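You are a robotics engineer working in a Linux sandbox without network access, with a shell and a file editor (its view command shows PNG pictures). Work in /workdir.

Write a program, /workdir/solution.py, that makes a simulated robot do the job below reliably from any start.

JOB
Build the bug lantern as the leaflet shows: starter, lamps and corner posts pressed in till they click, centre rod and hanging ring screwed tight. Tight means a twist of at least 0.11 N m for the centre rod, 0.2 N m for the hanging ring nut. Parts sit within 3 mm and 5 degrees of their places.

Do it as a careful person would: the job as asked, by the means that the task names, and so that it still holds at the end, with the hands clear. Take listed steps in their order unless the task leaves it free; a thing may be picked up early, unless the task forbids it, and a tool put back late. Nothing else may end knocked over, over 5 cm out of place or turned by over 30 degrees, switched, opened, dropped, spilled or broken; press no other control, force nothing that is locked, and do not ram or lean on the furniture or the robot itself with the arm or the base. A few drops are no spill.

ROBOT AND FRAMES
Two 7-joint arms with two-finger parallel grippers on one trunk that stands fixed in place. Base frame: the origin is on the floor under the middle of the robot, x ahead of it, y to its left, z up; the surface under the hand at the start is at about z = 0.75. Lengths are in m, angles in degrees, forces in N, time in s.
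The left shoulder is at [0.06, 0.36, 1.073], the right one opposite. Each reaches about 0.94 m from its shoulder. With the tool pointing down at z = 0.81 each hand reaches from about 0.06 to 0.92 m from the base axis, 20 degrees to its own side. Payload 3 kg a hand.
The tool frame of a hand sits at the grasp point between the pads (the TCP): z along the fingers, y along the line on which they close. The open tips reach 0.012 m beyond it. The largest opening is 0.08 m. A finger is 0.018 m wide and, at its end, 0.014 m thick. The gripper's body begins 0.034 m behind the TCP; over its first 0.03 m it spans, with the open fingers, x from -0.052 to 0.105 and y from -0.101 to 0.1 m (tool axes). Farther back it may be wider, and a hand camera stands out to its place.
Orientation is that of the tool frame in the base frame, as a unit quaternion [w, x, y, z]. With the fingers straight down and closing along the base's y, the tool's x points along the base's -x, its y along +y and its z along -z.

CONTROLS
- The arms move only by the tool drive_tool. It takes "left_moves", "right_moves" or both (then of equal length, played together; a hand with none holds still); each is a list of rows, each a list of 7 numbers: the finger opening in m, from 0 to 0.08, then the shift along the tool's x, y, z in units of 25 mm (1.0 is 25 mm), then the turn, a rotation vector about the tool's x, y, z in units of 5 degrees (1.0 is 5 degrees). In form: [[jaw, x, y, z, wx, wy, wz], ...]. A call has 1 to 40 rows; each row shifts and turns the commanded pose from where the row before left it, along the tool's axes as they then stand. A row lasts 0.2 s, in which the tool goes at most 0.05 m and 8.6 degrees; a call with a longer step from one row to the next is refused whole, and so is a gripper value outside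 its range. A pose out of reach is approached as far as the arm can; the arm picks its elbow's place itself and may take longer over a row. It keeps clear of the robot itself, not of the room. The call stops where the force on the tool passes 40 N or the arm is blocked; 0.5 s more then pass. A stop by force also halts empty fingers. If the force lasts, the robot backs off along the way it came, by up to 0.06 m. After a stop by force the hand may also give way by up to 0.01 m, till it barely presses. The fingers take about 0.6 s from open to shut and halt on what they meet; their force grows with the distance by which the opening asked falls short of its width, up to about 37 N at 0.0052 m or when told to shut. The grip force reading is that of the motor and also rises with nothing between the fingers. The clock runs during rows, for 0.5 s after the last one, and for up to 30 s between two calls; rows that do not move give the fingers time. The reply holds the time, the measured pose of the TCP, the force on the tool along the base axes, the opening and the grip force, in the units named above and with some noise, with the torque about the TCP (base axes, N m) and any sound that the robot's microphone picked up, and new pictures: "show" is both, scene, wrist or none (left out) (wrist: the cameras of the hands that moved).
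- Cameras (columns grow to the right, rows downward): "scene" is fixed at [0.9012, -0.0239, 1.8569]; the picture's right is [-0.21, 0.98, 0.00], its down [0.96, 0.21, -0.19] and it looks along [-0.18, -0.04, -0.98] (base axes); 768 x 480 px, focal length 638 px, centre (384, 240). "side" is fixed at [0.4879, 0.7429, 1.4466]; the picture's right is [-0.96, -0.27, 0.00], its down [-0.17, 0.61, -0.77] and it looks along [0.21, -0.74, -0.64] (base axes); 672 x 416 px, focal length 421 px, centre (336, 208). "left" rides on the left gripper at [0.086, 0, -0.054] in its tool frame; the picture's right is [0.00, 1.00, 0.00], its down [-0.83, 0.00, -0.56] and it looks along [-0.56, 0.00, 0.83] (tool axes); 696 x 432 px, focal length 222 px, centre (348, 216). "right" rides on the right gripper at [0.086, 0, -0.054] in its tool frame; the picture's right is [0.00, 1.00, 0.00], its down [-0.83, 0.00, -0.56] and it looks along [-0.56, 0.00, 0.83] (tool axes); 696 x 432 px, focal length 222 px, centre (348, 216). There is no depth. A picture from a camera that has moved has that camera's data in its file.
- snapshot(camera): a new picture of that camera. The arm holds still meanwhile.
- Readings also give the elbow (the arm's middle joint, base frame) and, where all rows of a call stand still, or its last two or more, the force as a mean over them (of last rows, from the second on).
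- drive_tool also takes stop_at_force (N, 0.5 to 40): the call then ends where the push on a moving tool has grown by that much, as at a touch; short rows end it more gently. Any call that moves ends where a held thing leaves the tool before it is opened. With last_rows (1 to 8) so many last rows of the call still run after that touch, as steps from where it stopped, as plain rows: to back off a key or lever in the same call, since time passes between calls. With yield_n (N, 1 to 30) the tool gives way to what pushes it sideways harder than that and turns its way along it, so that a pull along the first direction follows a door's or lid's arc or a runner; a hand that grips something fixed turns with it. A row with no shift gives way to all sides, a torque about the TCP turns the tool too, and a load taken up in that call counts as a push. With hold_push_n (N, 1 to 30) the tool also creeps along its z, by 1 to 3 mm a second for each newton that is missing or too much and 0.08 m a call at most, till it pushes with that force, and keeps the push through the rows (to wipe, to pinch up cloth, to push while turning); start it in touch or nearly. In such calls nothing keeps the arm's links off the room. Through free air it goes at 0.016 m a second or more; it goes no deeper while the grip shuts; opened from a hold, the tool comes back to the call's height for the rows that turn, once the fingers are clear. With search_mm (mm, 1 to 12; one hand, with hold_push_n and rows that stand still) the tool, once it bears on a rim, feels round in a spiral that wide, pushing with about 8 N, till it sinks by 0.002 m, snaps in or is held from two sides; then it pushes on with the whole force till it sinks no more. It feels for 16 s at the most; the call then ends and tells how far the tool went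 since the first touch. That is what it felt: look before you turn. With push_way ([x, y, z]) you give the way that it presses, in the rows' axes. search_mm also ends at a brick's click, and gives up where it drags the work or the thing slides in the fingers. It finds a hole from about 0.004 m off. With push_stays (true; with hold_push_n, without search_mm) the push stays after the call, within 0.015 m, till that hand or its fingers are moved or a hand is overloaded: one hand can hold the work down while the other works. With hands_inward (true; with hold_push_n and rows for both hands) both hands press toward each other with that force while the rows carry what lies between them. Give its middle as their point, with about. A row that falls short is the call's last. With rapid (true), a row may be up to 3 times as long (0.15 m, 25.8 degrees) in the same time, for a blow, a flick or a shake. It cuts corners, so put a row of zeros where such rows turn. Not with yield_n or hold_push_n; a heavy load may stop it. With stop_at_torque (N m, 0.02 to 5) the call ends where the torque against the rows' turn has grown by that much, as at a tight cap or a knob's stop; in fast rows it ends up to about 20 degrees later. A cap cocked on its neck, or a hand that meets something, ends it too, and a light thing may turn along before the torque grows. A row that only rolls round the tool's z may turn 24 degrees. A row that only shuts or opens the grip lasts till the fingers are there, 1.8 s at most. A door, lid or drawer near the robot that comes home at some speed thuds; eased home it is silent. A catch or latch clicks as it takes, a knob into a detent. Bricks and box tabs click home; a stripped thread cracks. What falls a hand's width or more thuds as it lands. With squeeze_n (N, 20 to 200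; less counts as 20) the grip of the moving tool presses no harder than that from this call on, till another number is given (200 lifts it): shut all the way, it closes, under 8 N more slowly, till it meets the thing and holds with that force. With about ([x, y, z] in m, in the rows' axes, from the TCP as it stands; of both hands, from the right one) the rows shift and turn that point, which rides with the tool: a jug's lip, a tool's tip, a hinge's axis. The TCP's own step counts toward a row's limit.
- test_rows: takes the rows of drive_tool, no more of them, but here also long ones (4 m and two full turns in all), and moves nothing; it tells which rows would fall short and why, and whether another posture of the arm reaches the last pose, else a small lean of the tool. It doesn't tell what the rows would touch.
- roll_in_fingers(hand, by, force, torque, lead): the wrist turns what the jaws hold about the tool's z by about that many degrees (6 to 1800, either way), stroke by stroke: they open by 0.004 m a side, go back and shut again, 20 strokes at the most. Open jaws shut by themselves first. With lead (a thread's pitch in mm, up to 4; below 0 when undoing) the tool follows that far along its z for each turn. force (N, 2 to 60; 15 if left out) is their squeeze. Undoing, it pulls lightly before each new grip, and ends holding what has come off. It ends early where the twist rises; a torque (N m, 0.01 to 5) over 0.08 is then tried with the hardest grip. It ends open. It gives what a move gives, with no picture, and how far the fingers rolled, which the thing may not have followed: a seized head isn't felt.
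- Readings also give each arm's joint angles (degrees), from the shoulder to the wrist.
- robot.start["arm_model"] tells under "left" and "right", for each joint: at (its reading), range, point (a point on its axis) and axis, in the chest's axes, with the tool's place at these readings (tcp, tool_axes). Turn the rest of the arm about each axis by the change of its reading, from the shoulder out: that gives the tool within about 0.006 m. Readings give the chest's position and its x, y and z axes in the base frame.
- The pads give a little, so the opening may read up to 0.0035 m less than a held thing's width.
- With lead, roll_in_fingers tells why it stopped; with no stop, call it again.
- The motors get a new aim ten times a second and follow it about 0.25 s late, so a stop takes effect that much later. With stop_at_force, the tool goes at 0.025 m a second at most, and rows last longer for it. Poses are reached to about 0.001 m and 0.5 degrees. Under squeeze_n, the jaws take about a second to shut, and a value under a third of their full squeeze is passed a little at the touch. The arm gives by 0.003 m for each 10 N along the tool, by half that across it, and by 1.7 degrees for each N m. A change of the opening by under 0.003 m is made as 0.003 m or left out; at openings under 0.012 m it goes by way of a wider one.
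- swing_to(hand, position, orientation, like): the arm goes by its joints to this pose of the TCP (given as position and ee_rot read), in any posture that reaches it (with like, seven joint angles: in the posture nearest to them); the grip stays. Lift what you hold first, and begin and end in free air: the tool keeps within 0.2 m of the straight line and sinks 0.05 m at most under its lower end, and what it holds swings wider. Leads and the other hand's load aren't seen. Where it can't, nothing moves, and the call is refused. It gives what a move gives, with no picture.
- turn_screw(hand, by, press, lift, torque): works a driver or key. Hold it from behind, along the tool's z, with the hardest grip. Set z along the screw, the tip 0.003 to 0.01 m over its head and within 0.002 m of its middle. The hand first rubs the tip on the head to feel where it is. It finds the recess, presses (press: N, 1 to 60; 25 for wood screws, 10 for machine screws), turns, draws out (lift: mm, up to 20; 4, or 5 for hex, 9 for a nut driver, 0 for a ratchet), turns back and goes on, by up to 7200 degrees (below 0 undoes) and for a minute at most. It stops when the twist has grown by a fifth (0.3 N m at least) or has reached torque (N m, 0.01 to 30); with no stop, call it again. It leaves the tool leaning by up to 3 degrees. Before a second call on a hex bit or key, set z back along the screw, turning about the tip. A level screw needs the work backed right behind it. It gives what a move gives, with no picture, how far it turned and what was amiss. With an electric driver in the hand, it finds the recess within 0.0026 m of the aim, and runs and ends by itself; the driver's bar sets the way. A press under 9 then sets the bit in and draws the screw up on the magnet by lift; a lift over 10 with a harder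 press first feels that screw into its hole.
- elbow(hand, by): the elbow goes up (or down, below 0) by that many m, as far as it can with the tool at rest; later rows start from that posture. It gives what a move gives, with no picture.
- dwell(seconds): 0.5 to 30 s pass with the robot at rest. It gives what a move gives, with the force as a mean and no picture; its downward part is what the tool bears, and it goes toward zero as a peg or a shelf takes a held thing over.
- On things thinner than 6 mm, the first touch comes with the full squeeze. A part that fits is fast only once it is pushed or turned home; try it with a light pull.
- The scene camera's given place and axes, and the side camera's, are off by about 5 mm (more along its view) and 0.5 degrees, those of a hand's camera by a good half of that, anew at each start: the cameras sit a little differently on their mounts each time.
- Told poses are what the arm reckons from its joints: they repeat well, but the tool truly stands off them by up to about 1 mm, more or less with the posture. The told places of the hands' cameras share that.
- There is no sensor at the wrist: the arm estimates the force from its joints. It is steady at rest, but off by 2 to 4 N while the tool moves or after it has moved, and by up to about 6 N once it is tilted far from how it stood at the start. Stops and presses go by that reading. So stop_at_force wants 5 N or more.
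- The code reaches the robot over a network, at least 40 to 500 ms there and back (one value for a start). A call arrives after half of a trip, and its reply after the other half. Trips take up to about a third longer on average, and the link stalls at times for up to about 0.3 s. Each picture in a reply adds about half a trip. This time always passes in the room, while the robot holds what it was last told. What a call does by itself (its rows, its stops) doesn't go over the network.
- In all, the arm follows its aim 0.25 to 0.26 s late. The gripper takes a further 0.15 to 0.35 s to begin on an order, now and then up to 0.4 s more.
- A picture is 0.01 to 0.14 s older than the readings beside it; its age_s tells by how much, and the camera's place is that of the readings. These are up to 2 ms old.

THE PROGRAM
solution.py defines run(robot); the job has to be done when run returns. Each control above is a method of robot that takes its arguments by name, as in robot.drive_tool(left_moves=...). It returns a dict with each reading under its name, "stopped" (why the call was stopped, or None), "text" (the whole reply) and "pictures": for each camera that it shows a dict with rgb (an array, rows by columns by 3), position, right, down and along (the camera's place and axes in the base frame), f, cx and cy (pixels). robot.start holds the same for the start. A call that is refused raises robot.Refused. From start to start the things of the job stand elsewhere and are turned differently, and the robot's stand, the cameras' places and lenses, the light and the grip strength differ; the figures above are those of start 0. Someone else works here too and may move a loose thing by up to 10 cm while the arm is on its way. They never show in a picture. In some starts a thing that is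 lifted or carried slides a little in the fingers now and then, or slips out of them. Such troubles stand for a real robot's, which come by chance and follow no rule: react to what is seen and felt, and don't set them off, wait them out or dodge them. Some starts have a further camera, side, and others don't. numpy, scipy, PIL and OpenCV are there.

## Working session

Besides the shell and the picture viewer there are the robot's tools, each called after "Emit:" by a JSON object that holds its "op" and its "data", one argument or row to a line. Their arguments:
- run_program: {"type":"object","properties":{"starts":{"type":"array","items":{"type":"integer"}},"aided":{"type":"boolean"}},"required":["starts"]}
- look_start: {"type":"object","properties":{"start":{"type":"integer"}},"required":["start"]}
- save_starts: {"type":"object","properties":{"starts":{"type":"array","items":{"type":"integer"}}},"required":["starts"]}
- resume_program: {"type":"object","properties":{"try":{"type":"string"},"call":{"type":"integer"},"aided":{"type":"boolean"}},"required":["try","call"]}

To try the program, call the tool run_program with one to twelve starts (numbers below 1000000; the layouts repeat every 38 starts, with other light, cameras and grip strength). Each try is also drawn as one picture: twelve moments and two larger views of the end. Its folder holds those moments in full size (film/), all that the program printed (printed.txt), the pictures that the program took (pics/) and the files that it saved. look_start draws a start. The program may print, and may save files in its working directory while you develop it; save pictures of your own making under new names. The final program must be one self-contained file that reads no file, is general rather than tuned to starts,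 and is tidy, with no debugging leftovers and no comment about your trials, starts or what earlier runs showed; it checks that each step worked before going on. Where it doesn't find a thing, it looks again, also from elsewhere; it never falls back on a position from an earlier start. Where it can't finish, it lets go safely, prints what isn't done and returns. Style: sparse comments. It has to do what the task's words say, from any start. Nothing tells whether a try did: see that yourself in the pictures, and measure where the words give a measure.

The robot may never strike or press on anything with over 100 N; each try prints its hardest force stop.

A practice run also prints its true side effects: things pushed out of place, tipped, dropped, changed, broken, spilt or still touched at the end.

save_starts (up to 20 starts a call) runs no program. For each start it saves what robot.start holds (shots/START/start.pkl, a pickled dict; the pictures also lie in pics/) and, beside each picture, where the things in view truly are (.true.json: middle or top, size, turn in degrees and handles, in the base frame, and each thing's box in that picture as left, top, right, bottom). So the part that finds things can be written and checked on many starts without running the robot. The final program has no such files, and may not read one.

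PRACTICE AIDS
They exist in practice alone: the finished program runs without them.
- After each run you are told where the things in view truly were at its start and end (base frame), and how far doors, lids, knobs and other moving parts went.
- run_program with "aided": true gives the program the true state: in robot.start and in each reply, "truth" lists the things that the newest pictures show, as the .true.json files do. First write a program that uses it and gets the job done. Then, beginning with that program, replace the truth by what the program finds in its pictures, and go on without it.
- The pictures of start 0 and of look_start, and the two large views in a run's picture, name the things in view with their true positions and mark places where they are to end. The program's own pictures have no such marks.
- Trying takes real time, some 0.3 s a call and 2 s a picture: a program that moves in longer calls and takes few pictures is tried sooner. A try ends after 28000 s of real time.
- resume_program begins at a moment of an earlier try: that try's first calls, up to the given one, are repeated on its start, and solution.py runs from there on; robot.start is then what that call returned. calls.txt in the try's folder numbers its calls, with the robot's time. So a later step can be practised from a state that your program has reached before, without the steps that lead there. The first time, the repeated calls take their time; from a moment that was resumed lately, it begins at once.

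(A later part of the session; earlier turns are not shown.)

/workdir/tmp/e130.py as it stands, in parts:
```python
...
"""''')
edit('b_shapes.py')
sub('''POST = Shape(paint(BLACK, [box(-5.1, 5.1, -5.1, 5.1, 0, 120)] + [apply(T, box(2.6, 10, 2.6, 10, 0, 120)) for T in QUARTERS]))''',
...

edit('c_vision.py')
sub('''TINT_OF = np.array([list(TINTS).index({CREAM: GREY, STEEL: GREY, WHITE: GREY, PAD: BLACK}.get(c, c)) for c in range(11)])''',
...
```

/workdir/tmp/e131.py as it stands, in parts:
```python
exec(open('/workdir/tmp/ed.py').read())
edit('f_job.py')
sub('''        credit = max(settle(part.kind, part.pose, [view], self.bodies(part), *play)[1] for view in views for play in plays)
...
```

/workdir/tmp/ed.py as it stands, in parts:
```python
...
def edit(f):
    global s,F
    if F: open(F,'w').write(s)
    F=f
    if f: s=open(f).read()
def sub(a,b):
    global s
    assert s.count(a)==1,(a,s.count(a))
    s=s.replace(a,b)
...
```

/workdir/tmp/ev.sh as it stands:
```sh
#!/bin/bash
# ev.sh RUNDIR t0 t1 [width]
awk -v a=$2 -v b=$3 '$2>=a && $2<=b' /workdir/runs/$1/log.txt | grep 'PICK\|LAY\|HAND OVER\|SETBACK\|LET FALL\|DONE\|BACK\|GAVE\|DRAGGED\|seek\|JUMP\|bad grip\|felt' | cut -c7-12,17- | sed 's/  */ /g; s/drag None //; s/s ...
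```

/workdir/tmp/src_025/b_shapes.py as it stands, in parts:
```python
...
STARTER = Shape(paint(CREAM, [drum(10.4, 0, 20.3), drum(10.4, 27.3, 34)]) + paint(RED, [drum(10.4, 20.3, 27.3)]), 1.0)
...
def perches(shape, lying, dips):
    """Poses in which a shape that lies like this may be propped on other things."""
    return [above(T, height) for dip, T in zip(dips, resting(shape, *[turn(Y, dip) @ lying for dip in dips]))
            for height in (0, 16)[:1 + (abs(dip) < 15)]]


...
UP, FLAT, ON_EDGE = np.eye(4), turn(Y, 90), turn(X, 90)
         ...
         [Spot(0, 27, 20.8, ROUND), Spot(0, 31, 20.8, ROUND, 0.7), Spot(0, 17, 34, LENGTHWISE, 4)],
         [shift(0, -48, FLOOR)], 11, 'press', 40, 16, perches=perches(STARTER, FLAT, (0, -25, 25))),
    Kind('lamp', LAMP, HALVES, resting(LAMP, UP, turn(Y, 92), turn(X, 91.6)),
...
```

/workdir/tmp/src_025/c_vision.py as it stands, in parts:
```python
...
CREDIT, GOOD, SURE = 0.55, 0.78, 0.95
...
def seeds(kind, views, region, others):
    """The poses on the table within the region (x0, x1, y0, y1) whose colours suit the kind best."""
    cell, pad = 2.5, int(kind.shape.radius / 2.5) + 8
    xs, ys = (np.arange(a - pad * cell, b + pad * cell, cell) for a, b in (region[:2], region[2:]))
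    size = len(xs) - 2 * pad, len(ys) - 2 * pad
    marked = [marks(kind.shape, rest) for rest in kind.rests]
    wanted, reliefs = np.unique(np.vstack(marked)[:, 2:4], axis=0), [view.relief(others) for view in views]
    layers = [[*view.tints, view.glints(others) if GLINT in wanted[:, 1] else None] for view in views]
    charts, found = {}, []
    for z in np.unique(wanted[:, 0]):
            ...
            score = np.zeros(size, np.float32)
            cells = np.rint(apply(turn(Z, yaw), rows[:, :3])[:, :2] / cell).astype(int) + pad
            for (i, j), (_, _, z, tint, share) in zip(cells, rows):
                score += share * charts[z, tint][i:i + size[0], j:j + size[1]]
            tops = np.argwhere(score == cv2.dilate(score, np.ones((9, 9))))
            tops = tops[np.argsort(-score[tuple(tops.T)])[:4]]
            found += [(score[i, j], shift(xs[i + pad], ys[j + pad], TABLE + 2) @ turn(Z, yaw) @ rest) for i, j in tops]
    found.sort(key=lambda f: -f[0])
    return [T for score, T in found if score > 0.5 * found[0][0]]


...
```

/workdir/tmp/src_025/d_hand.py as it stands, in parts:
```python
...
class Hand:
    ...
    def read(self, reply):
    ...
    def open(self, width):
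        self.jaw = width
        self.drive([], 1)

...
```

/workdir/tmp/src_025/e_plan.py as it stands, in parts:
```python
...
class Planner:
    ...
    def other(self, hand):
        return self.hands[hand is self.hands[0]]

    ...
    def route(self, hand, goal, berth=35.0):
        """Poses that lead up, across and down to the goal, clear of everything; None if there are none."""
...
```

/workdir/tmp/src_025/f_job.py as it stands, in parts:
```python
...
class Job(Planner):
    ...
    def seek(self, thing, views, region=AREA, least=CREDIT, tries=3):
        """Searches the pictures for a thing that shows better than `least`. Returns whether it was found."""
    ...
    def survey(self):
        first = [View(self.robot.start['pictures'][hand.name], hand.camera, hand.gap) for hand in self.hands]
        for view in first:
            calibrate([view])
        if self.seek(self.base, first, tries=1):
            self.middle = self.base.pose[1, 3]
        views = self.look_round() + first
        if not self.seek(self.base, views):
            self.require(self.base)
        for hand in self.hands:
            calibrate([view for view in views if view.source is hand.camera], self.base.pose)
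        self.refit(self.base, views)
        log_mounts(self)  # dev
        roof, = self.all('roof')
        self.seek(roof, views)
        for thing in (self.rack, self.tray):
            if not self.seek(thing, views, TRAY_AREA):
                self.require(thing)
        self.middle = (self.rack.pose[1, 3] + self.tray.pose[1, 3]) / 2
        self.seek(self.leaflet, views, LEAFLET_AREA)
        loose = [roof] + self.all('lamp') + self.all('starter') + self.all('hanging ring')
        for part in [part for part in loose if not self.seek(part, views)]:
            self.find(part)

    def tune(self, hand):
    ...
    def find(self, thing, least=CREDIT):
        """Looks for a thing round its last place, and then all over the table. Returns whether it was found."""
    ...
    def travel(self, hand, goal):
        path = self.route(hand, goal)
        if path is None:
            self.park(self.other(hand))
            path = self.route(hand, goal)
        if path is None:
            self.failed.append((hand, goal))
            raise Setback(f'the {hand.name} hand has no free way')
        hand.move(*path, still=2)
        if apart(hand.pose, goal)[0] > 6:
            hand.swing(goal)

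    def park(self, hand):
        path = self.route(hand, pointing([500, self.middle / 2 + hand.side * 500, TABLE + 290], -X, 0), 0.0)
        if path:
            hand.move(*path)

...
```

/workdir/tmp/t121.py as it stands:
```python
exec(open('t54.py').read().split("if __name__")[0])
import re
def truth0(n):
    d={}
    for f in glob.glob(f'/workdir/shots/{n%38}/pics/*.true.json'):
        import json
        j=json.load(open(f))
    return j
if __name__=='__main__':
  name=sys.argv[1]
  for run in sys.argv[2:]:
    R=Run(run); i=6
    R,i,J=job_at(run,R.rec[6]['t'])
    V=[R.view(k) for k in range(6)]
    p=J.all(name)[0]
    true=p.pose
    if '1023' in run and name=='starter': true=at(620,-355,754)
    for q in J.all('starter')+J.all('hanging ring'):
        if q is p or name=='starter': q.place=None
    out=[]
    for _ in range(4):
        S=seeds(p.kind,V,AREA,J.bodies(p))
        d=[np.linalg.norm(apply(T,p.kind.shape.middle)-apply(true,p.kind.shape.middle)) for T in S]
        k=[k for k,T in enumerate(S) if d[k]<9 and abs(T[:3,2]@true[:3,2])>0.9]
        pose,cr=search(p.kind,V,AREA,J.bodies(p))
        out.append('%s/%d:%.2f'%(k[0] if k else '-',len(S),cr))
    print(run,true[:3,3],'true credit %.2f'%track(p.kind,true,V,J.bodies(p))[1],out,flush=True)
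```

```bash
cd /workdir/src; cat > /tmp/e.py <<'EOF'
exec(open('/workdir/tmp/ed.py').read())
edit('c_vision.py')
sub("""    return [T for score, T in found if score > 0.5 * found[0][0]]
""","""    likely = [T for score, T in found if score > 0.5 * found[0][0]]
    return [T for T in likely if T[2, 2] > 0.999][:1] + likely
""")
sub('''"""The poses on the table within the region (x0, x1, y0, y1) whose colours suit the kind best."""''',
    '''"""The poses on the table within the region (x0, x1, y0, y1) whose colours suit the kind, an upright one first."""''')
edit('b_shapes.py')
sub("""'press', 40, 16, perches=perches(STARTER, FLAT, (0, -25, 25))),""","""'press', 40, 16, quality=0.75, perches=perches(STARTER, FLAT, (0, -25, 25))),""")
edit('f_job.py')
sub("""        for part in [part for part in loose if not self.seek(part, views)]:
            self.find(part)
""","""        for part in [part for part in loose if not self.seek(part, views, least=GOOD)]:
            if not self.find(part, GOOD):
                self.seek(part, views)
""")
sub("""        if path is None:
            self.park(self.other(hand))
            path = self.route(hand, goal)
        if path is None:
            self.failed""","""        for blocker in (self.other(hand), hand, self.other(hand)):
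            if path is None:
                self.park(blocker)
                path = self.route(hand, goal)
        if path is None:
            self.failed""")
edit(None)
EOF
python3 /tmp/e.py; cd ..; tmp/build.sh; grep -n "^CREDIT\|^SURE\|GOOD =" src/*.py; cd tmp; export OMP_NUM_THREADS=1; (time python3 t121.py starter 025_start1023 025_start1012 025_start1015 025_start1018 025_start1020 > /tmp/o1.txt 2>&1 &  python3 t121.py 'hanging ring' 025_start1023 025_start1012 025_start1015 025_start1018 025_start1020 > /tmp/o2.txt 2>&1; wait); cat /tmp/o1.txt /tmp/o2.txt
```

```text
2447 solution.py
src/c_vision.py:6:CREDIT, GOOD, SURE = 0.55, 0.78, 0.95
025_start1023 [ 620. -355.  754.] true credit 0.98 ['0/129:0.98', '0/53:1.00', '0/72:0.99', '0/88:1.00']
025_start1012 [ 619. -356.  754.] true credit 1.13 ['0/35:1.12', '0/81:1.12', '0/83:1.12', '0/81:1.14']
025_start1015 [ 621. -405.  754.] true credit 0.99 ['0/129:0.99', '0/128:1.00', '0/84:1.02', '0/83:1.01']
025_start1018 [ 628. -311.  754.] true credit 1.17 ['0/83:1.16', '0/38:1.15', '0/40:1.15', '0/35:1.15']
025_start1020 [ 618. -368.  753.] true credit 0.85 ['0/73:0.89', '0/98:0.88', '0/91:0.92', '0/99:0.89']
025_start1023 [ 683. -281.  766.] true credit 1.22 ['1/256:1.22', '1/231:1.22', '1/225:1.22', '1/238:1.23']
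025_start1012 [ 690. -299.  765.] true credit 1.23 ['1/343:1.24', '1/292:1.24', '1/324:1.26', '1/266:1.25']
025_start1015 [ 626. -384.  767.] true credit 1.11 ['1/495:1.12', '2/465:1.11', '1/408:1.00', '3/435:0.98']
025_start1018 [ 699. -215.  766.] true credit 1.25 ['3/196:1.27', '1/196:1.26', '1/179:1.25', '2/208:1.26']
025_start1020 [ 851. -222.  762.] true credit 0.68 ['1/328:0.66', '1/386:0.64', '1/389:0.65', '1/317:0.65']
real	0m30.957s
user	0m30.275s
sys	0m0.331s
```

```bash
cd /workdir; for n in 1012 1019 1020; do grep -n "force\|SETBACK" runs/025_start$n/log.txt | head -4 | cut -c1-220; done; head -40 runs/025_start1012/log.txt | cut -c1-200; cat src/z_dev.py
```

```text
3:   14     4    3     #1 l drive 8  [649.9 333.2 989.7] q [  2  12   0 115   0  53   3] F [0.3, 0.1, 0.6] T [0.02, -0.14, 0.04] gap 80.1/0  {'left_mean force': [0.47, 0.01, -0.05]}
5:   20     7    3     #3 l drive 9  [784.5 382.9 989.8] q [-1 36 -1 78  1 66 -2] F [0.4, 0.2, -0.8] T [-0.03, -0.13, 0.18] gap 80.1/0  {'left_mean force': [0.6, 0.32, -0.46]}
7:   27    11    3     #5 l drive 12  [730.  143.2 990.1] q [15 32  3 85 -2 63 19] F [-1.0, 1.0, 0.0] T [0.02, -0.29, -0.06] gap 80.1/0  {'left_mean force': [-1.08, 0.27, -0.05]}
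10:   38    18    3     #8 r drive 7  [ 650.  -225.8  989.9] q [  8  14   5 112  -2  54  14] F [-1.3, 2.5, 0.4] T [-0.25, -0.09, 0.04] gap 80.1/0  {'right_mean force': [-0.45, 1.46, 0.27]}
3:   10     4    2     #1 l drive 10  [649.5 337.4 990.6] q [ -1  12   4 115  -1  53   3] F [-1.1, 1.2, -0.3] T [-0.3, -0.04, -0.06] gap 80.0/0  {'left_mean force': [-0.5, 0.91, -0.44]}
5:   15     7    3     #3 l drive 9  [784.7 387.6 989.3] q [-4 36  2 78 -1 66 -1] F [0.2, 0.0, 0.2] T [-0.35, 0.1, 0.0] gap 80.0/0  {'left_mean force': [-0.14, 0.11, 0.2]}
7:   21    11    3     #5 l drive 12  [729.3 147.9 989.6] q [13 32  6 86 -3 62 20] F [0.7, 2.3, -0.1] T [-0.46, 0.15, -0.14] gap 80.0/0  {'left_mean force': [0.49, 1.84, -0.43]}
10:   32    18    3     #8 r drive 8  [ 649.7 -222.1  990.6] q [  9  15   4 112  -1  54  14] F [1.6, 0.0, -0.1] T [-0.12, 0.09, 0.03] gap 80.0/0  {'right_mean force': [1.61, -0.04, -0.36]}
3:   10     4    2     #1 l drive 10  [649.7 323.4 989.7] q [  1  12   3 115   0  52   4] F [-1.1, -0.9, 1.7] T [0.17, -0.26, 0.07] gap 80.1/0  {'left_mean force': [-0.67, -0.98, 1.25]}
5:   15     7    2     #3 l drive 9  [784.6 372.3 988.9] q [-2 36  1 78 -1 66  0] F [-1.1, -1.4, -0.1] T [0.2, -0.26, 0.04] gap 80.1/0  {'left_mean force': [-1.16, -1.57, -0.25]}
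7:   21    11    2     #5 l drive 12  [729.2 132.8 988.7] q [15 33  5 84 -3 64 21] F [-0.7, 0.8, -0.8] T [0.04, -0.09, 0.09] gap 80.1/0  {'left_mean force': [-0.74, 0.37, -0.63]}
10:   32    17    3     #8 r drive 6  [ 649.8 -237.3  990.2] q [ 10  14   2 112  -1  54  12] F [0.9, 0.8, 0.2] T [-0.17, 0.09, 0.16] gap 80.1/0  {'right_mean force': [0.97, 0.35, -0.02]}
    8     0    3   seek base 1.04 [687.9  53.6 749.1] z[  0   0 100] yaw -85.4 
    8     0    3   refit base 1.01 [687.6  53.4 749.6] z[  0   0 100] yaw -85.3 
   14     4    3     #1 l drive 8  [649.9 333.2 989.7] q [  2  12   0 115   0  53   3] F [0.3, 0.1, 0.6] T [0.02, -0.14, 0.04] gap 80.1/0  {'left_mean force': [0.47, 0.01, -0.05]}
   15     4    3   view 0 left
   20     7    3     #3 l drive 9  [784.5 382.9 989.8] q [-1 36 -1 78  1 66 -2] F [0.4, 0.2, -0.8] T [-0.03, -0.13, 0.18] gap 80.1/0  {'left_mean force': [0.6, 0.32, -0.46]}
   22     7    3   view 1 left
   27    11    3     #5 l drive 12  [730.  143.2 990.1] q [15 32  3 85 -2 63 19] F [-1.0, 1.0, 0.0] T [0.02, -0.29, -0.06] gap 80.1/0  {'left_mean force': [-1.08, 0.27, -0.05]}
   28    11    3   view 2 left
   35    16    3     #7 l drive 17  [ 498.5  525.8 1038.6] q [ -8 -12 -12 137  -3  54 -18] F [-0.7, 0.0, -0.6] T [0.07, -0.17, 0.16] gap 80.1/0  
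   38    18    3     #8 r drive 7  [ 650.  -225.8  989.9] q [  8  14   5 112  -2  54  14] F [-1.3, 2.5, 0.4] T [-0.25, -0.09, 0.04] gap 80.1/0  {'right_mean force': [-0.45, 1.46, 0.27]}
   40    18    3   view 3 right
   44    21    3     #10 r drive 9  [ 781.2 -278.4  990.4] q [ 4 36  3 78 -2 66  8] F [-2.1, 0.6, 0.4] T [-0.08, -0.21, -0.01] gap 80.1/0  {'right_mean force': [-1.32, 1.06, -0.1]}
   45    21    3   view 4 right
   50    24    3     #12 r drive 11  [712.9 -44.4 992. ] q [21 36  7 78 -4 66 28] F [0.5, 2.0, 0.8] T [-0.25, 0.04, -0.08] gap 80.1/0  {'right_mean force': [0.2, 1.88, 0.68]}
   51    24    3   view 5 right
   58    29    3     #14 r drive 18  [ 501.7 -473.1 1038. ] q [ -5 -14  -9 139  -2  55 -13] F [-0.4, 2.3, 1.4] T [-0.27, 0.01, 0.08] gap 80.1/0  
   75    29    6   seek base 1.00 [687.4  53.  749.1] z[  0   0 100] yaw -85.2 
   76    29    6   refit base 0.99 [687.2  52.7 749.6] z[  0   0 100] yaw -85.3 
   81    29    7   refit base 1.03 [687.4  52.8 749.5] z[  0   0 100] yaw -85.3 
   81    29    7 mount left [3.01, 0.77, -2.11, 0.12, -0.04, 0.23]
   81    29    7 mount right [1.61, -0.41, 0.3, -0.04, 0.02, 0.07]
   90    29    9   seek roof 0.89 [ 684.1 -162.7  754.6] z[  1  -1 100] yaw 0.1 
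   91    29    9   refit roof 0.82 [ 685.  -163.4  751.6] z[  0   0 100] yaw 0.1 
  108    29   12   seek rack 1.03 [709.5 330.  749.5] z[  0   0 100] yaw -0.1 
  109    29   12   refit rack 1.04 [709.8 330.1 749.6] z[  0   0 100] yaw -0.1 
  124    29   15   seek tray 0.97 [ 707.8 -232.1  751. ] z[ -1   1 100] yaw 0.0 
  125    29   15   refit tray 0.91 [ 708.1 -231.9  750.3] z[  0   0 100] yaw 0.2 
  142    29   19   seek leaflet 0.95 [925.5 103.7 751.9] z[  0   1 100] yaw 18.8 
  143    29   19   refit leaflet 0.95 [925.7 104.  751.5] z[  0   0 100] yaw 18.8 
  150    29   21   seek roof 1.02 [ 684.2 -163.   754.3] z[  1  -1 100] yaw 90.1 
  151    29   21   refit roof 1.00 [ 684.1 -162.9  754.2] z[  0   0 100] yaw 90.1 
  161    29   23   seek lamp 1.42 [ 807.2 -412.   759. ] z[-100   -7   -4] yaw 49.2 
  161    29   23   refit lamp 1.38 [ 806.9 -411.6  759.5] z[-100   -7   -3] yaw 4.4 
  166    29   26   seek lamp 1.40 [ 899.3 -183.1  758.4] z[ 29 -96  -2] yaw 165.4 
  166    29   26   refit lamp 1.35 [ 898.4 -183.1  759.6] z[ 30 -95  -3] yaw 107.9 
  170    29   27   seek starter 1.38 [ 619.  -354.7  752.6] z[  1  -5 100] yaw 39.4 
  170    29   27   refit starter 1.35 [ 619.2 -355.7  753.5] z[  0   0 100] yaw 37.8 
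  174    29   29   seek hanging ring 1.15 [ 689.2 -298.4  765.8] z[61 79  2] yaw 136.8 
  174    29   29   refit hanging ring 1.21 [ 689.5 -298.6  765.3] z[59 80  5] yaw 112.9 
  174    29   29 PICK base left spot(28,46.5,w67) at [28.   0.  46.5] along [   0.    0. -100.] x [-100.    0.    0.] skew 0 drag None cost 1.2 lean 0 [ 28.  50.   0.  85.   0.  45. -57.]


# ================================================================ development hooks
import pickle, time, traceback, sys, os
np.set_printoptions(precision=1, suppress=True, linewidth=220)
LOG, DUMP, W0, SPY, CAP = None, None, time.time(), None, 3300
TRUE_NAMES = {'base': 'bug lantern base', 'roof': 'lantern roof', 'starter': 'lamp starter', 'lamp': 'violet lamp'}


def note(*a):
    print('%5.0f %5.0f %4.0f' % (time.time() - W0, SPY.t if SPY else 0, time.process_time()), *a, file=LOG, flush=True)


def brief(T):
    return '%s z%s yaw %.1f' % (T[:3, 3], (T[:3, 2] * 100).round().astype(int), yaw_of(T))


def versus(kind, pose):
    if pose is None or not SPY:
        return ''
    mid = apply(pose, kind.shape.middle)
    ts = [t for t in SPY.truth or [] if t['name'] == TRUE_NAMES.get(kind.name, kind.name)]
    if not ts:
        return ''
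    t = min(ts, key=lambda t: np.linalg.norm(1000 * np.array(t['centre']) - mid))
    return 'ERR %s tilt %.1f/%s yaw %.1f/%s' % (mid - 1000 * np.array(t['centre']), angle_between(pose[:3, 2], Z), t['tilt'], yaw_of(pose), t['yaw'])


def log_view(job, hand, view):
    if DUMP:
        pic = dict(SPY.picture)
        pic['rgb'] = cv2.imencode('.png', pic['rgb'])[1].tobytes()
        state = [(t.kind.name, t.pose if t.known else None, getattr(t.holder, 'name', None) or (t.holder.kind.name if t.holder else None)) for t in job.things]
        pickle.dump(dict(pic=pic, hand=hand.name, gap=hand.gap, mount=hand.camera.mount, wood=hand.camera.wood, state=state, truth=SPY.truth, t=SPY.t,
                         other=(job.other(hand).pose, job.other(hand).gap)), DUMP)
        DUMP.flush()
    SPY.views += 1
    note('  view', SPY.views - 1, hand.name)


def log_fit(job, thing, pose, credit, tag='refit'):
    note(' ', tag, thing.kind.name, '%.2f' % credit, '' if pose is None else brief(pose), versus(thing.kind, pose))


def log_mounts(job):
    for h in job.hands:
        note('mount', h.name, untwist(inv(MOUNT) @ h.camera.mount).round(2).tolist())


def log_sight(job, hand, k, T, q):
    note('  sight%d %.2f' % (k, q), untwist(inv(hand.pose) @ T @ inv(hand.taken)), versus(hand.part.kind, T))


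def grip_text(g):
    return 'spot(%g,%g,w%g) at %s along %s x %s skew %g drag %s cost %.1f' % (g.spot.x, g.spot.z, g.spot.width, g.tool[:3, 3], (100 * g.tool[:3, 2]).round(), (100 * g.tool[:3, 0]).round(), g.skew, g.drag and np.round(g.drag), g.cost) + (' SCOOP open %.0f' % g.opening if g.path else '')


def log_pick(job, hand, part, grip):
    T = grip.at(part.pose)
    note('PICK', part.kind.name, hand.name, grip_text(grip), 'lean %.0f' % angle_between(T[:3, 2], -Z), hand.arm.solve(T[None])[0][0].round())


def log_placing(job, hand, p):
    T = above(p.holder.pose @ p.seat, p.early) @ inv(hand.part.place)
    note('PLACE', hand.part.kind.name, hand.name, p.seat[:3, 3], 'early', p.early, 'cost %.1f' % p.cost, 'lean %.0f' % angle_between(T[:3, 2], -Z),
         'room %.1f' % room(skin_of(job.bodies(hand.part)), T, hand.grip.release), hand.arm.solve(T[None])[0][0].round())


def dev_turns():
    return [(t['name'][-4:], t['yaw'], round(1000 * t['centre'][2])) for t in SPY.truth or [] if t['name'] in ('bug lantern base', 'centre rod') or 'ring' in t['name']]


class Spy:
    def __init__(s, robot):
        s.robot, s.start, s.Refused, s.t, s.truth, s.views, s.n = robot, robot.start, robot.Refused, 0, robot.start.get('truth'), 0, 0
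        s.all_truth, s.tcps = {}, [np.zeros(3)]
        s.learn()

    def learn(s, r=None):
        tcps = [1000 * np.array(r[h + '_position']) for h in ('left', 'right')] if r and 'left_position' in r else s.tcps
        s.tcps = tcps
        for t in s.truth or []:
            c, old = 1000 * np.array(t['centre']), s.all_truth.setdefault(t['name'], [])
            if not any(np.linalg.norm(c - o) < 8 for o in old):
                if old and min(np.linalg.norm(c - p) for p in tcps) > 125:
                    note('JUMP', t['name'], c, t['yaw'], t['tilt'], 'nearest before', min(old, key=lambda o: np.linalg.norm(c - o)))
                old.append(c)

    def __getattr__(s, name):
        def call(**k):
            s.n += 1
            try:
                r = getattr(s.robot, name)(**k)
            except s.Refused as e:
                note('    REFUSED', name, e)
                raise
            s.truth, s.t = r.get('truth', s.truth), r.get('time_s', s.t)
            s.learn(r)
            if s.t > CAP:
                raise TimeoutError
            if name == 'snapshot':
                s.picture = r['pictures'][k['camera']]
            elif name == 'test_rows':
                note('    #%d test' % s.n, r['text'][:200])
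            else:
                h = k.get('hand') or ('left' if 'left_moves' in k else 'right')
                opts = {a: b for a, b in k.items() if not a.endswith('moves') and a not in ('hand', 'position', 'orientation', 'like')}
                extra = {a: b for a, b in r.items() if a in ('heard', 'fingers rolled', 'strokes', 'stops so far', h + '_mean force') or (name == 'roll_in_fingers' and not a.startswith(('left', 'right', 'chest', 'tr', 'te', 'pi', 'ti')))}
                note('    #%d' % s.n, h[0], name[:5], len(k.get(h + '_moves', [])), opts or '', 1000 * np.array(r[h + '_position']), 'q', np.array(r[h + '_joint angles']).round().astype(int),
                     'F', r[h + '_wrist_force'], 'T', r[h + '_torque'], 'gap %.1f/%.0f' % (1000 * r[h + '_finger_gap'], r[h + '_grasp_force']), (r['stopped'] or '')[:130], extra or '')
            return r
        return call


def dev_run(robot, only=None, files=True):
    global LOG, DUMP, SPY
    if files:
        LOG, DUMP = open('log.txt', 'w'), open('views.pkl', 'wb')
    SPY = Spy(robot)
    job = Job(SPY)
    persist, advance = job.persist, job.advance

    def skipping(step, done=lambda: True, setbacks=14):
        try:
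            persist(step, done, setbacks)
        except StopIteration:
            pass

    def filtered(name):
        if only and not only(job, name):
            raise StopIteration
        advance(name)
    job.persist, job.advance = skipping, filtered
    try:
        try:
            job.build()
        except (Setback, robot.Refused) as e:
            note('GAVE UP', e)
        job.withdraw()
        note('FINISHED', [p.kind.name for p in job.parts if not p.done])
    except Exception:
        note('CRASH', traceback.format_exc())
    return job


def run(robot):
    dev_run(robot)
```

```bash
cd /workdir; sed -i "s/16, quality=0.75, perches=perches(STARTER/16, quality=0.7, perches=perches(STARTER/" src/b_shapes.py; for n in 1012 1019 1020; do grep -n -B4 -A3 "SETBACK.*force" runs/025_start$n/log.txt | head -12 | cut -c1-260; echo; done; grep "hanging ring" runs/025_start1020/log.txt | head -8 | cut -c1-200
```

```text
48-  232    69   30     #21 l drive 1  [690.1  25.6 795.8] q [ 20  50  10  85 -11  46 -51] F [-2.5, -0.4, 1.7] T [-0.1, -1.19, 0.3] gap 67.8/42  {'left_mean force': [-0.52, 0.17, 2.0]}
49-  236    71   30     #22 l drive 5  [689.9  24.1 795.9] q [ 19  50  11  85 -12  46 -53] F [-5.2, 1.8, 4.1] T [-0.24, -0.89, 0.4] gap 67.8/42 stopped in row 3 (left hand): the force on the tool passed its limit at 40 N (the readings are from after the stop);
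50-  241    73   30     #23 l drive 1  [689.5  24.1 796. ] q [ 19  50  11  85 -12  46 -53] F [-0.2, 0.0, 0.8] T [0.03, -0.12, 0.04] gap 72.9/0  {'left_mean force': [-0.6, 0.02, 0.72], 'stops so far': '1, the hardest at 40 N'}
51-  244    75   30     #24 l drive 4  [690.2  24.  855.5] q [ 18  44  12  86 -11  51 -53] F [0.7, -0.8, -0.3] T [0.18, -0.16, -0.06] gap 72.9/0  {'left_mean force': [0.51, -0.68, 0.42], 'stops so far': '1, the hardest at 40 N'}
52:  244    75   30 SETBACK: the left hand stopped in row 3 (left hand): the force on the tool passed its limit at 40 N (the readings are from after the stop); the commanded pose is now the measured one
53-  245    76   30     #25 l drive 2  [690.2  24.  855.3] q [ 18  44  12  86 -11  51 -53] F [0.8, -0.8, 0.0] T [0.17, -0.13, -0.07] gap 72.9/0  {'left_mean force': [0.83, -0.82, -0.19], 'stops so far': '1, the hardest at 40 N'}
54-  247    77   30     #26 r drive 2  [ 502.5 -473.2 1037.7] q [ -5 -14  -9 139  -2  55 -13] F [-0.9, 1.3, -1.0] T [-0.2, -0.09, -0.03] gap 80.1/0  {'right_mean force': [-1.0, 1.25, -0.96], 'stops so far': '1, the hardest at 40 N'}
55-  247    77   30 PICK base left spot(28,46.5,w67) at [28.   0.  46.5] along [  -0.    0. -100.] x [-100.    0.   -0.] skew 0 drag None cost 1.1 lean 0 [ 28.  50.  -0.  85.   0.  45. -60.]

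49-  255    71   33     #21 l drive 1  [721.3  29.1 797.1] q [ 18  55  11  76 -12  50 -48] F [0.9, -1.6, 0.4] T [0.05, 0.42, 0.15] gap 67.8/38  {'left_mean force': [-0.36, 0.21, 0.87]}
50-  258    72   33     #22 l drive 8  [720.8  26.3 796.9] q [ 18  56  12  75 -13  50 -51] F [1.1, -1.1, -0.2] T [-0.37, -0.42, -0.03] gap 67.8/38 stopped in row 3 (left hand): the force on the tool passed its limit at 40 N (the readings are from after the sto
51-  261    74   33     #23 l drive 1  [721.1  27.3 796.8] q [ 18  56  12  75 -13  51 -52] F [-0.1, -0.4, 0.4] T [-0.21, 0.13, 0.03] gap 73.0/0  {'left_mean force': [-0.68, 0.11, 0.01], 'stops so far': '1, the hardest at 40 N'}
52-  263    75   33     #24 l drive 4  [721.   27.5 857.4] q [ 17  50  13  76 -12  56 -52] F [0.4, 0.7, 0.1] T [-0.25, 0.03, -0.14] gap 73.0/0  {'left_mean force': [0.3, 0.44, -0.2], 'stops so far': '1, the hardest at 40 N'}
53:  263    75   33 SETBACK: the left hand stopped in row 3 (left hand): the force on the tool passed its limit at 40 N (the readings are from after the stop); the commanded pose is now the measured one
54-  265    77   33     #25 l drive 2  [721.   27.5 857.2] q [ 17  50  13  76 -12  56 -52] F [0.4, 0.9, 0.1] T [-0.26, 0.01, -0.14] gap 73.0/0  {'left_mean force': [0.45, 0.79, 0.11], 'stops so far': '1, the hardest at 40 N'}
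55-  266    78   33     #26 r drive 2  [ 497.6 -470.7 1037.8] q [ -4 -14 -10 139  -3  55 -12] F [1.3, -0.7, 0.0] T [0.08, 0.06, -0.09] gap 80.0/0  {'right_mean force': [1.31, -0.68, -0.04], 'stops so far': '1, the hardest at 40 N'}
56-  267    78   33 PICK base left spot(-28,46.5,w67) at [-28.   -0.   46.5] along [  -0.   -0. -100.] x [100.  -0.   0.] skew 0 drag None cost 1.1 lean 0 [ 27.  55.  -0.  76.  -0.  50. -58.]

55-  283    71   52     #21 r drive 1  [704.3  69.4 794.8] q [ 27  64  11  60 -12  57 -44] F [2.2, 1.1, 0.8] T [-0.03, 0.73, 0.09] gap 67.9/44  {'right_mean force': [0.12, -0.8, 1.5]}
56-  287    73   52     #22 r drive 6  [668.7  71.4 792.4] q [ 26  57  13  73 -13  52 -48] F [-4.4, 2.0, 1.4] T [-0.66, -0.42, -0.49] gap 67.9/44 stopped in row 6 (right hand): the force on the tool passed its limit at 40 N (the readings are from after the sto
57-  293    75   52     #23 r drive 1  [668.9  71.1 792.5] q [ 26  57  12  73 -13  51 -48] F [1.1, -0.1, 0.3] T [0.04, 0.06, 0.1] gap 72.8/0  {'right_mean force': [-0.2, -0.43, 0.9], 'stops so far': '1, the hardest at 40 N'}
58-  296    77   52     #24 r drive 4  [669.9  70.9 853.3] q [ 26  51  14  74 -13  56 -49] F [0.2, 0.1, 0.0] T [-0.03, 0.19, 0.01] gap 72.8/0  {'right_mean force': [0.28, 0.01, 0.6], 'stops so far': '1, the hardest at 40 N'}
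59:  296    77   52 SETBACK: the right hand stopped in row 6 (right hand): the force on the tool passed its limit at 40 N (the readings are from after the stop); the commanded pose is now the measured one
60-  297    78   52     #25 l drive 2  [ 500.4  521.6 1039.9] q [-10 -11 -10 136  -2  55 -19] F [-1.1, -1.7, -0.1] T [0.19, -0.28, -0.03] gap 80.1/0  {'left_mean force': [-1.04, -1.79, -0.06], 'stops so far': '1, the hardest at 40 N'}
61-  299    79   52     #26 r drive 2  [669.9  70.9 853.1] q [ 26  51  14  74 -13  56 -49] F [0.1, 0.1, 0.2] T [-0.03, 0.2, -0.02] gap 72.8/0  {'right_mean force': [0.17, 0.08, 0.03], 'stops so far': '1, the hardest at 40 N'}
62-  306    85   52     #27 r drive 24  [ 499.9 -477.7 1038.8] q [ -6 -14  -8 138  -2  55 -13] F [1.3, -0.2, 0.7] T [0.12, 0.13, -0.04] gap 72.8/0  {'stops so far': '1, the hardest at 40 N'}

  216    28   45   seek hanging ring 0.64 [ 850.5 -221.7  763.6] z[ -6 100  -4] yaw -31.5 
  219    28   48   seek hanging ring 0.62 [ 840.9 -222.6  762.8] z[21 98  4] yaw 15.6 
  222    28   51   seek hanging ring 0.61 [ 841.7 -222.4  762.6] z[18 98  3] yaw 8.8 
  222    28   51   refit hanging ring 0.67 [ 851.2 -221.6  761.8] z[ -7 100   2] yaw 22.0 
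 2730  1118  166 PICK hanging ring right spot(0,23.4,w46.8) at [-1.8 -0.1 23.4] along [100.  -0.   0.] x [  0. 100.   0.] skew 0 drag None cost 58.8 lean 3 [11. 78.  0. 38.  0. 61.  7.]
 2741  1127  166   refit hanging ring 0.95 [ 849.6 -222.2  762.4] z[  6 100  -4] yaw -47.2 
 2742  1127  166 SETBACK: the hanging ring lies otherwise than it seemed to
 2747  1130  169 PICK hanging ring right spot(0,23.4,w46.8) at [-5.1 -0.2 23.2] along [ 97. -26.   0.] x [26. 97.  0.] skew 0 drag None cost 59.1 lean 17 [15. 65. -4. 66. -5. 33. 21.]
```

```bash
cd /workdir; for n in 1013 1014 1015 1016; do grep -A9 "PICK base" runs/025_start$n/log.txt | head -10 | grep "#" | cut -c1-200; echo; done; tmp/ev.sh 025_start1017 1040 1130 220; awk '$2>=1060 && $2<=1085' runs/025_start1017/log.txt | cut -c1-250
```

```text
  226    61   32     #15 l drive 24  [711.7  72.3 851.1] q [ 16  44  10  86 -10  50 -63] F [-2.4, -1.8, -0.6] T [0.24, -0.2, 0.09] gap 79.9/0  {'left_mean force': [-2.01, -1.57, -0.8]}
  227    61   33     #17 test every row is in reach
  229    62   33     #18 l drive 1  [711.6  72.3 851.3] q [ 16  44  10  86 -10  50 -63] F [-2.5, -1.7, -0.5] T [0.22, -0.2, 0.1] gap 79.9/0  {'left_mean force': [-2.42, -1.79, -0.56]}
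  230    63   33     #19 l drive 1  [710.7  72.5 841.5] q [ 16  45  10  87 -10  49 -63] F [-2.0, -1.1, -1.2] T [0.22, -0.16, -0.12] gap 79.9/0  
  233    65   33     #20 l drive 2 {'stop_at_force': 8} [711.2  72.1 796.7] q [ 16  50  10  85 -10  46 -62] F [0.4, -1.4, -0.4] T [0.16, 0.11, -0.04] gap 79.9/0  
  237    67   33     #21 l drive 1  [710.7  71.6 796.2] q [ 16  50  10  86 -10  45 -62] F [2.5, -3.8, -0.9] T [0.19, 0.63, 0.08] gap 67.7/45  {'left_mean force': [-0.35, -0.87, 0.62]}
  244    69   33     #22 l drive 7  [650.8  69.1 796.6] q [ 18  42   9 101  -9  38 -59] F [7.7, -0.2, -1.4] T [0.01, 0.26, -0.18] gap 67.7/45  

  228    65   32     #15 l drive 25  [702.9  11.4 851.9] q [23 48  7 80 -6 53 29] F [0.6, 0.8, -0.9] T [-0.08, 0.07, -0.06] gap 79.9/0  {'left_mean force': [0.52, 0.85, -1.03]}
  230    65   32     #17 test every row is in reach
  232    67   32     #18 l drive 1  [702.9  11.4 852.1] q [23 48  7 80 -6 53 29] F [0.4, 0.9, -0.8] T [-0.08, 0.06, -0.05] gap 79.9/0  {'left_mean force': [0.44, 1.0, -0.78]}
  233    68   32     #19 l drive 1  [704.5  11.1 841.9] q [23 49  7 79 -6 52 29] F [0.8, 1.6, 0.2] T [-0.3, 0.13, -0.09] gap 79.9/0  
  237    70   32     #20 l drive 2 {'stop_at_force': 8} [704.9  11.7 795.7] q [24 54  6 78 -7 49 29] F [-0.1, 1.2, 1.9] T [-0.2, 0.03, -0.01] gap 79.9/0  
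  240    72   32     #21 l drive 1  [704.9  11.8 795.9] q [24 54  6 78 -7 49 29] F [-0.4, 1.5, 1.3] T [-0.92, -0.19, -0.28] gap 67.7/38  {'left_mean force': [-0.12, 1.13, 1.97]}
  248    75   32     #22 l drive 9  [626.    1.2 792.2] q [27 44  6 98 -6 39 36] F [5.2, 1.9, -1.7] T [0.05, 0.13, -0.12] gap 67.7/38  

  219    61   37     #15 l drive 26  [697.6 -33.2 852.4] q [ 24  51  11  74 -11  56 -44] F [0.4, 0.5, 0.5] T [0.09, -0.06, 0.13] gap 80.0/0  {'left_mean force': [0.2, 0.32, 0.61]}
  222    61   37     #17 test every row is in reach
  223    63   37     #18 l drive 1  [697.6 -33.1 852.6] q [ 24  51  11  74 -11  56 -45] F [0.4, 0.2, 0.6] T [0.12, -0.06, 0.13] gap 80.0/0  {'left_mean force': [0.5, 0.51, 0.69]}
  224    63   37     #19 l drive 1  [697.2 -32.2 841.3] q [ 24  52  11  74 -11  55 -45] F [0.5, 0.6, 2.1] T [-0.07, -0.05, -0.06] gap 80.0/0  
  228    66   37     #20 l drive 1 {'stop_at_force': 8} [696.9 -32.  796.7] q [ 24  57  10  72 -11  52 -44] F [-2.3, -0.2, 2.0] T [0.09, -0.17, 0.14] gap 80.0/0  
  232    67   37     #21 l drive 1  [696.7 -31.9 796.2] q [ 24  57  11  72 -11  52 -44] F [-3.5, 1.6, 2.3] T [0.14, -0.91, 0.07] gap 67.9/42  {'left_mean force': [-0.98, 0.99, 2.41]}
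  236    69   37     #22 l drive 6  [658.6 -26.4 795.1] q [ 24  50  11  85 -12  46 -51] F [5.4, 0.6, 1.5] T [-0.01, -0.03, -0.09] gap 67.9/43  

  208    56   26     #15 r drive 25  [699.1  -4.4 852.8] q [23 48  8 80 -8 53 21] F [0.4, 0.6, -0.9] T [-0.18, -0.03, -0.02] gap 80.2/0  {'right_mean force': [0.13, 0.09, -1.51]}
  209    56   26     #17 test every row is in reach
  210    58   26     #18 r drive 1  [699.3  -4.4 853. ] q [23 48  8 80 -8 53 21] F [0.3, 0.6, -0.9] T [-0.18, -0.03, -0.01] gap 80.2/0  {'right_mean force': [0.33, 0.55, -0.92]}
  212    58   27     #19 r drive 1  [700.7  -6.4 840.3] q [23 49  8 80 -8 52 21] F [0.1, 0.7, -0.5] T [-0.14, -0.05, 0.05] gap 80.2/0  
  216    61   27     #20 r drive 1 {'stop_at_force': 8} [699.8  -7.5 796.3] q [23 53  8 79 -8 48 21] F [0.2, -0.7, -1.5] T [0.07, 0.0, 0.08] gap 80.2/0  
  220    62   27     #21 r drive 1  [699.3  -7.5 796.4] q [23 53  8 79 -8 48 21] F [-2.6, -0.3, 1.6] T [-0.14, 0.36, 0.36] gap 67.6/39  {'right_mean force': [-0.06, 0.78, -0.2]}
  225    64   27     #22 r drive 5  [677.5  -7.8 794.9] q [25 50  5 86 -6 45 33] F [6.1, -0.7, 0.0] T [0.32, -0.06, -0.01] gap 68.4/38  

 1056 DONE hanging ring
 1061 PICK hanging ring right spot(0,45,w4.4) at [0 0 45] along [0 0 -100] x [0 -100 0] cost 8.1 lean 0 [36 60 0 38 0 82 -86]
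 1069 SETBACK: the hanging ring is out of reach
 1071 SETBACK: there is no way to turn the hanging ring
 1074 PICK hanging ring right spot(0,45,w4.4) at [0 0 45] along [0 0 -100] x [0 -100 0] cost 7.0 lean 0 [36 59 0 40 0 81 -85]
 1081 SETBACK: the hanging ring is out of reach
 1083 SETBACK: there is no way to turn the hanging ring
 1086 PICK hanging ring right spot(0,45,w4.4) at [0 0 45] along [0 0 -100] x [0 -100 0] cost 7.0 lean 0 [36 59 0 40 0 81 -85]
 1093 SETBACK: the hanging ring is out of reach
 1095 SETBACK: there is no way to turn the hanging ring
 1098 PICK hanging ring right spot(0,45,w4.4) at [0 0 45] along [0 0 -100] x [0 -100 0] cost 7.0 lean 0 [36 59 0 40 0 81 -85]
 1105 SETBACK: the hanging ring is out of reach
 1107 SETBACK: there is no way to turn the hanging ring
 1110 PICK hanging ring right spot(0,45,w4.4) at [0 0 45] along [0 0 -100] x [0 -100 0] cost 7.0 lean 0 [36 59 0 40 0 81 -85]
 2613  1061  148     #549 l drive 17  [ 501.9  553.8 1040.5] q [ 31 -15 -53 133 -14  57 -13] F [0.2, -0.8, 0.3] T [0.03, -0.13, -0.07] gap 10.4/0  
 2613  1061  148 PICK hanging ring right spot(0,45,w4.4) at [ 0.  0. 45.] along [  -0.    0. -100.] x [  -0. -100.    0.] skew 0 drag None cost 8.1 lean 0 [ 36.  60.   0.  38.   0.  82. -86.]
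 2619  1064  148     #550 r drive 13  [ 698.1  104.3 1036.6] q [ 43  64 -26  25  23  93 -90] F [-1.0, 2.2, -0.2] T [-0.24, 0.04, -0.04] gap 79.6/0  
 2619  1064  148   view 129 right
 2620  1064  149   refit base 1.10 [702.1 108.1 750.4] z[  0   0 100] yaw -88.3 
 2620  1064  149   showing hanging ring 1.12 
 2623  1066  149     #552 r drive 8  [ 698.3  103.1 1036.4] q [ 46  62 -33  30  29  91  89] F [-0.5, 0.9, 0.2] T [-0.02, 0.11, 0.02] gap 79.6/0  
 2624  1066  149   view 130 right
 2624  1066  149   refit base 1.18 [702.  108.7 750. ] z[  0   0 100] yaw -88.4 
 2624  1066  149   showing hanging ring 1.19 
 2627  1069  149     #554 r drive 8  [ 698.7  103.4 1035. ] q [ 39  63 -13  25  12  92 -88] F [-1.1, 0.2, -0.1] T [0.03, 0.03, 0.02] gap 79.6/0  
 2627  1069  149   two sides [ 0.1 -0.6  0.4]
 2628  1069  149     #555 test right hand would fall short: row 1 (row 1: the arm is stretched; short by 0.008 m and 0.0 degrees; another posture of the arm reaches the last pose)
 2628  1069  149 SETBACK: the hanging ring is out of reach
 2629  1070  149     #556 l drive 2  [ 502.   553.8 1040.3] q [ 31 -15 -53 133 -14  57 -13] F [0.5, 0.2, 0.6] T [-0.07, -0.12, -0.1] gap 10.4/0  {'left_mean force': [0.47, 0.21, 0.57]}
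 2630  1071  149     #557 r drive 2  [ 698.4  103.6 1035.5] q [ 40  63 -13  25  12  92 -88] F [-0.9, 2.3, 0.2] T [-0.11, 0.04, -0.03] gap 79.6/0  {'right_mean force': [-0.93, 2.29, 0.3]}
 2630  1071  149 SETBACK: there is no way to turn the hanging ring
 2632  1072  149     #558 l drive 2  [ 502.   553.8 1040.3] q [ 31 -15 -53 133 -14  57 -13] F [0.5, 0.2, 0.6] T [-0.07, -0.12, -0.08] gap 10.4/0  {'left_mean force': [0.46, 0.2, 0.58]}
 2633  1073  149     #559 r drive 2  [ 698.4  103.6 1035.5] q [ 40  63 -13  25  12  92 -88] F [-1.0, 2.2, 0.2] T [-0.1, 0.02, -0.02] gap 79.6/0  {'right_mean force': [-0.93, 2.3, 0.33]}
 2635  1074  149     #560 l drive 3  [ 499.9  552.8 1039.5] q [ 31 -16 -52 134 -15  56 -12] F [-0.5, -0.1, -1.1] T [-0.07, -0.18, 0.0] gap 10.4/0  
 2635  1074  149 PICK hanging ring right spot(0,45,w4.4) at [ 0.  0. 45.] along [  -0.    0. -100.] x [  -0. -100.    0.] skew 0 drag None cost 7.0 lean 0 [ 36.  59.   0.  40.   0.  81. -85.]
 2637  1076  149     #561 r drive 5  [ 698.7  104.9 1034.7] q [ 39  63 -10  25   9  92 -87] F [-1.5, -0.7, 0.4] T [0.08, 0.06, 0.05] gap 79.6/0  
 2637  1076  149   view 131 right
 2638  1076  149   refit base 1.16 [702.2 108.9 750.6] z[  0   0 100] yaw -88.3 
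 2638  1076  149   showing hanging ring 1.19 
 2641  1078  149     #563 r drive 8  [ 698.3  104.8 1035.8] q [ 44  61 -24  31  21  90  90] F [-0.6, -0.7, 0.6] T [0.11, -0.03, 0.07] gap 79.6/0  
 2642  1078  149   view 132 right
 2642  1078  149   refit base 1.22 [702.7 108.8 749.9] z[  0   0 100] yaw -88.5 
 2642  1078  149   showing hanging ring 1.21 
 2645  1081  149     #565 r drive 8  [ 698.   105.  1034.9] q [ 38  64  -7  23   6  93 -87] F [0.4, 2.5, -1.0] T [-0.33, 0.22, 0.07] gap 79.6/0  
 2645  1081  149   two sides [-0.5  0.1  0.7]
 2645  1081  149     #566 test right hand would fall short: row 1 (row 1: the arm is stretched; short by 0.008 m and 1.0 degrees; another posture of the arm reaches the last pose)
 2645  1081  149 SETBACK: the hanging ring is out of reach
 2646  1082  149     #567 l drive 2  [ 499.8  552.7 1039.5] q [ 31 -16 -52 134 -15  56 -12] F [-1.1, -0.8, 1.1] T [-0.05, -0.18, -0.07] gap 10.4/0  {'left_mean force': [-1.12, -0.78, 1.12]}
 2647  1083  149     #568 r drive 2  [ 698.   105.  1035.2] q [ 38  64  -7  23   6  93 -87] F [-0.8, 2.2, -0.3] T [-0.17, 0.05, 0.01] gap 79.6/0  {'right_mean force': [-0.88, 2.16, -0.27]}
 2647  1083  149 SETBACK: there is no way to turn the hanging ring
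 2648  1084  149     #569 l drive 2  [ 499.9  552.7 1039.5] q [ 31 -16 -52 134 -15  56 -12] F [-1.1, -0.8, 1.1] T [-0.04, -0.16, -0.07] gap 10.4/0  {'left_mean force': [-1.11, -0.8, 1.12]}
 2650  1085  149     #570 r drive 2  [ 698.   105.  1035.2] q [ 38  64  -7  23   6  93 -87] F [-1.0, 2.1, -0.3] T [-0.18, 0.05, 0.01] gap 79.6/0  {'right_mean force': [-0.86, 2.13, -0.26]}
```

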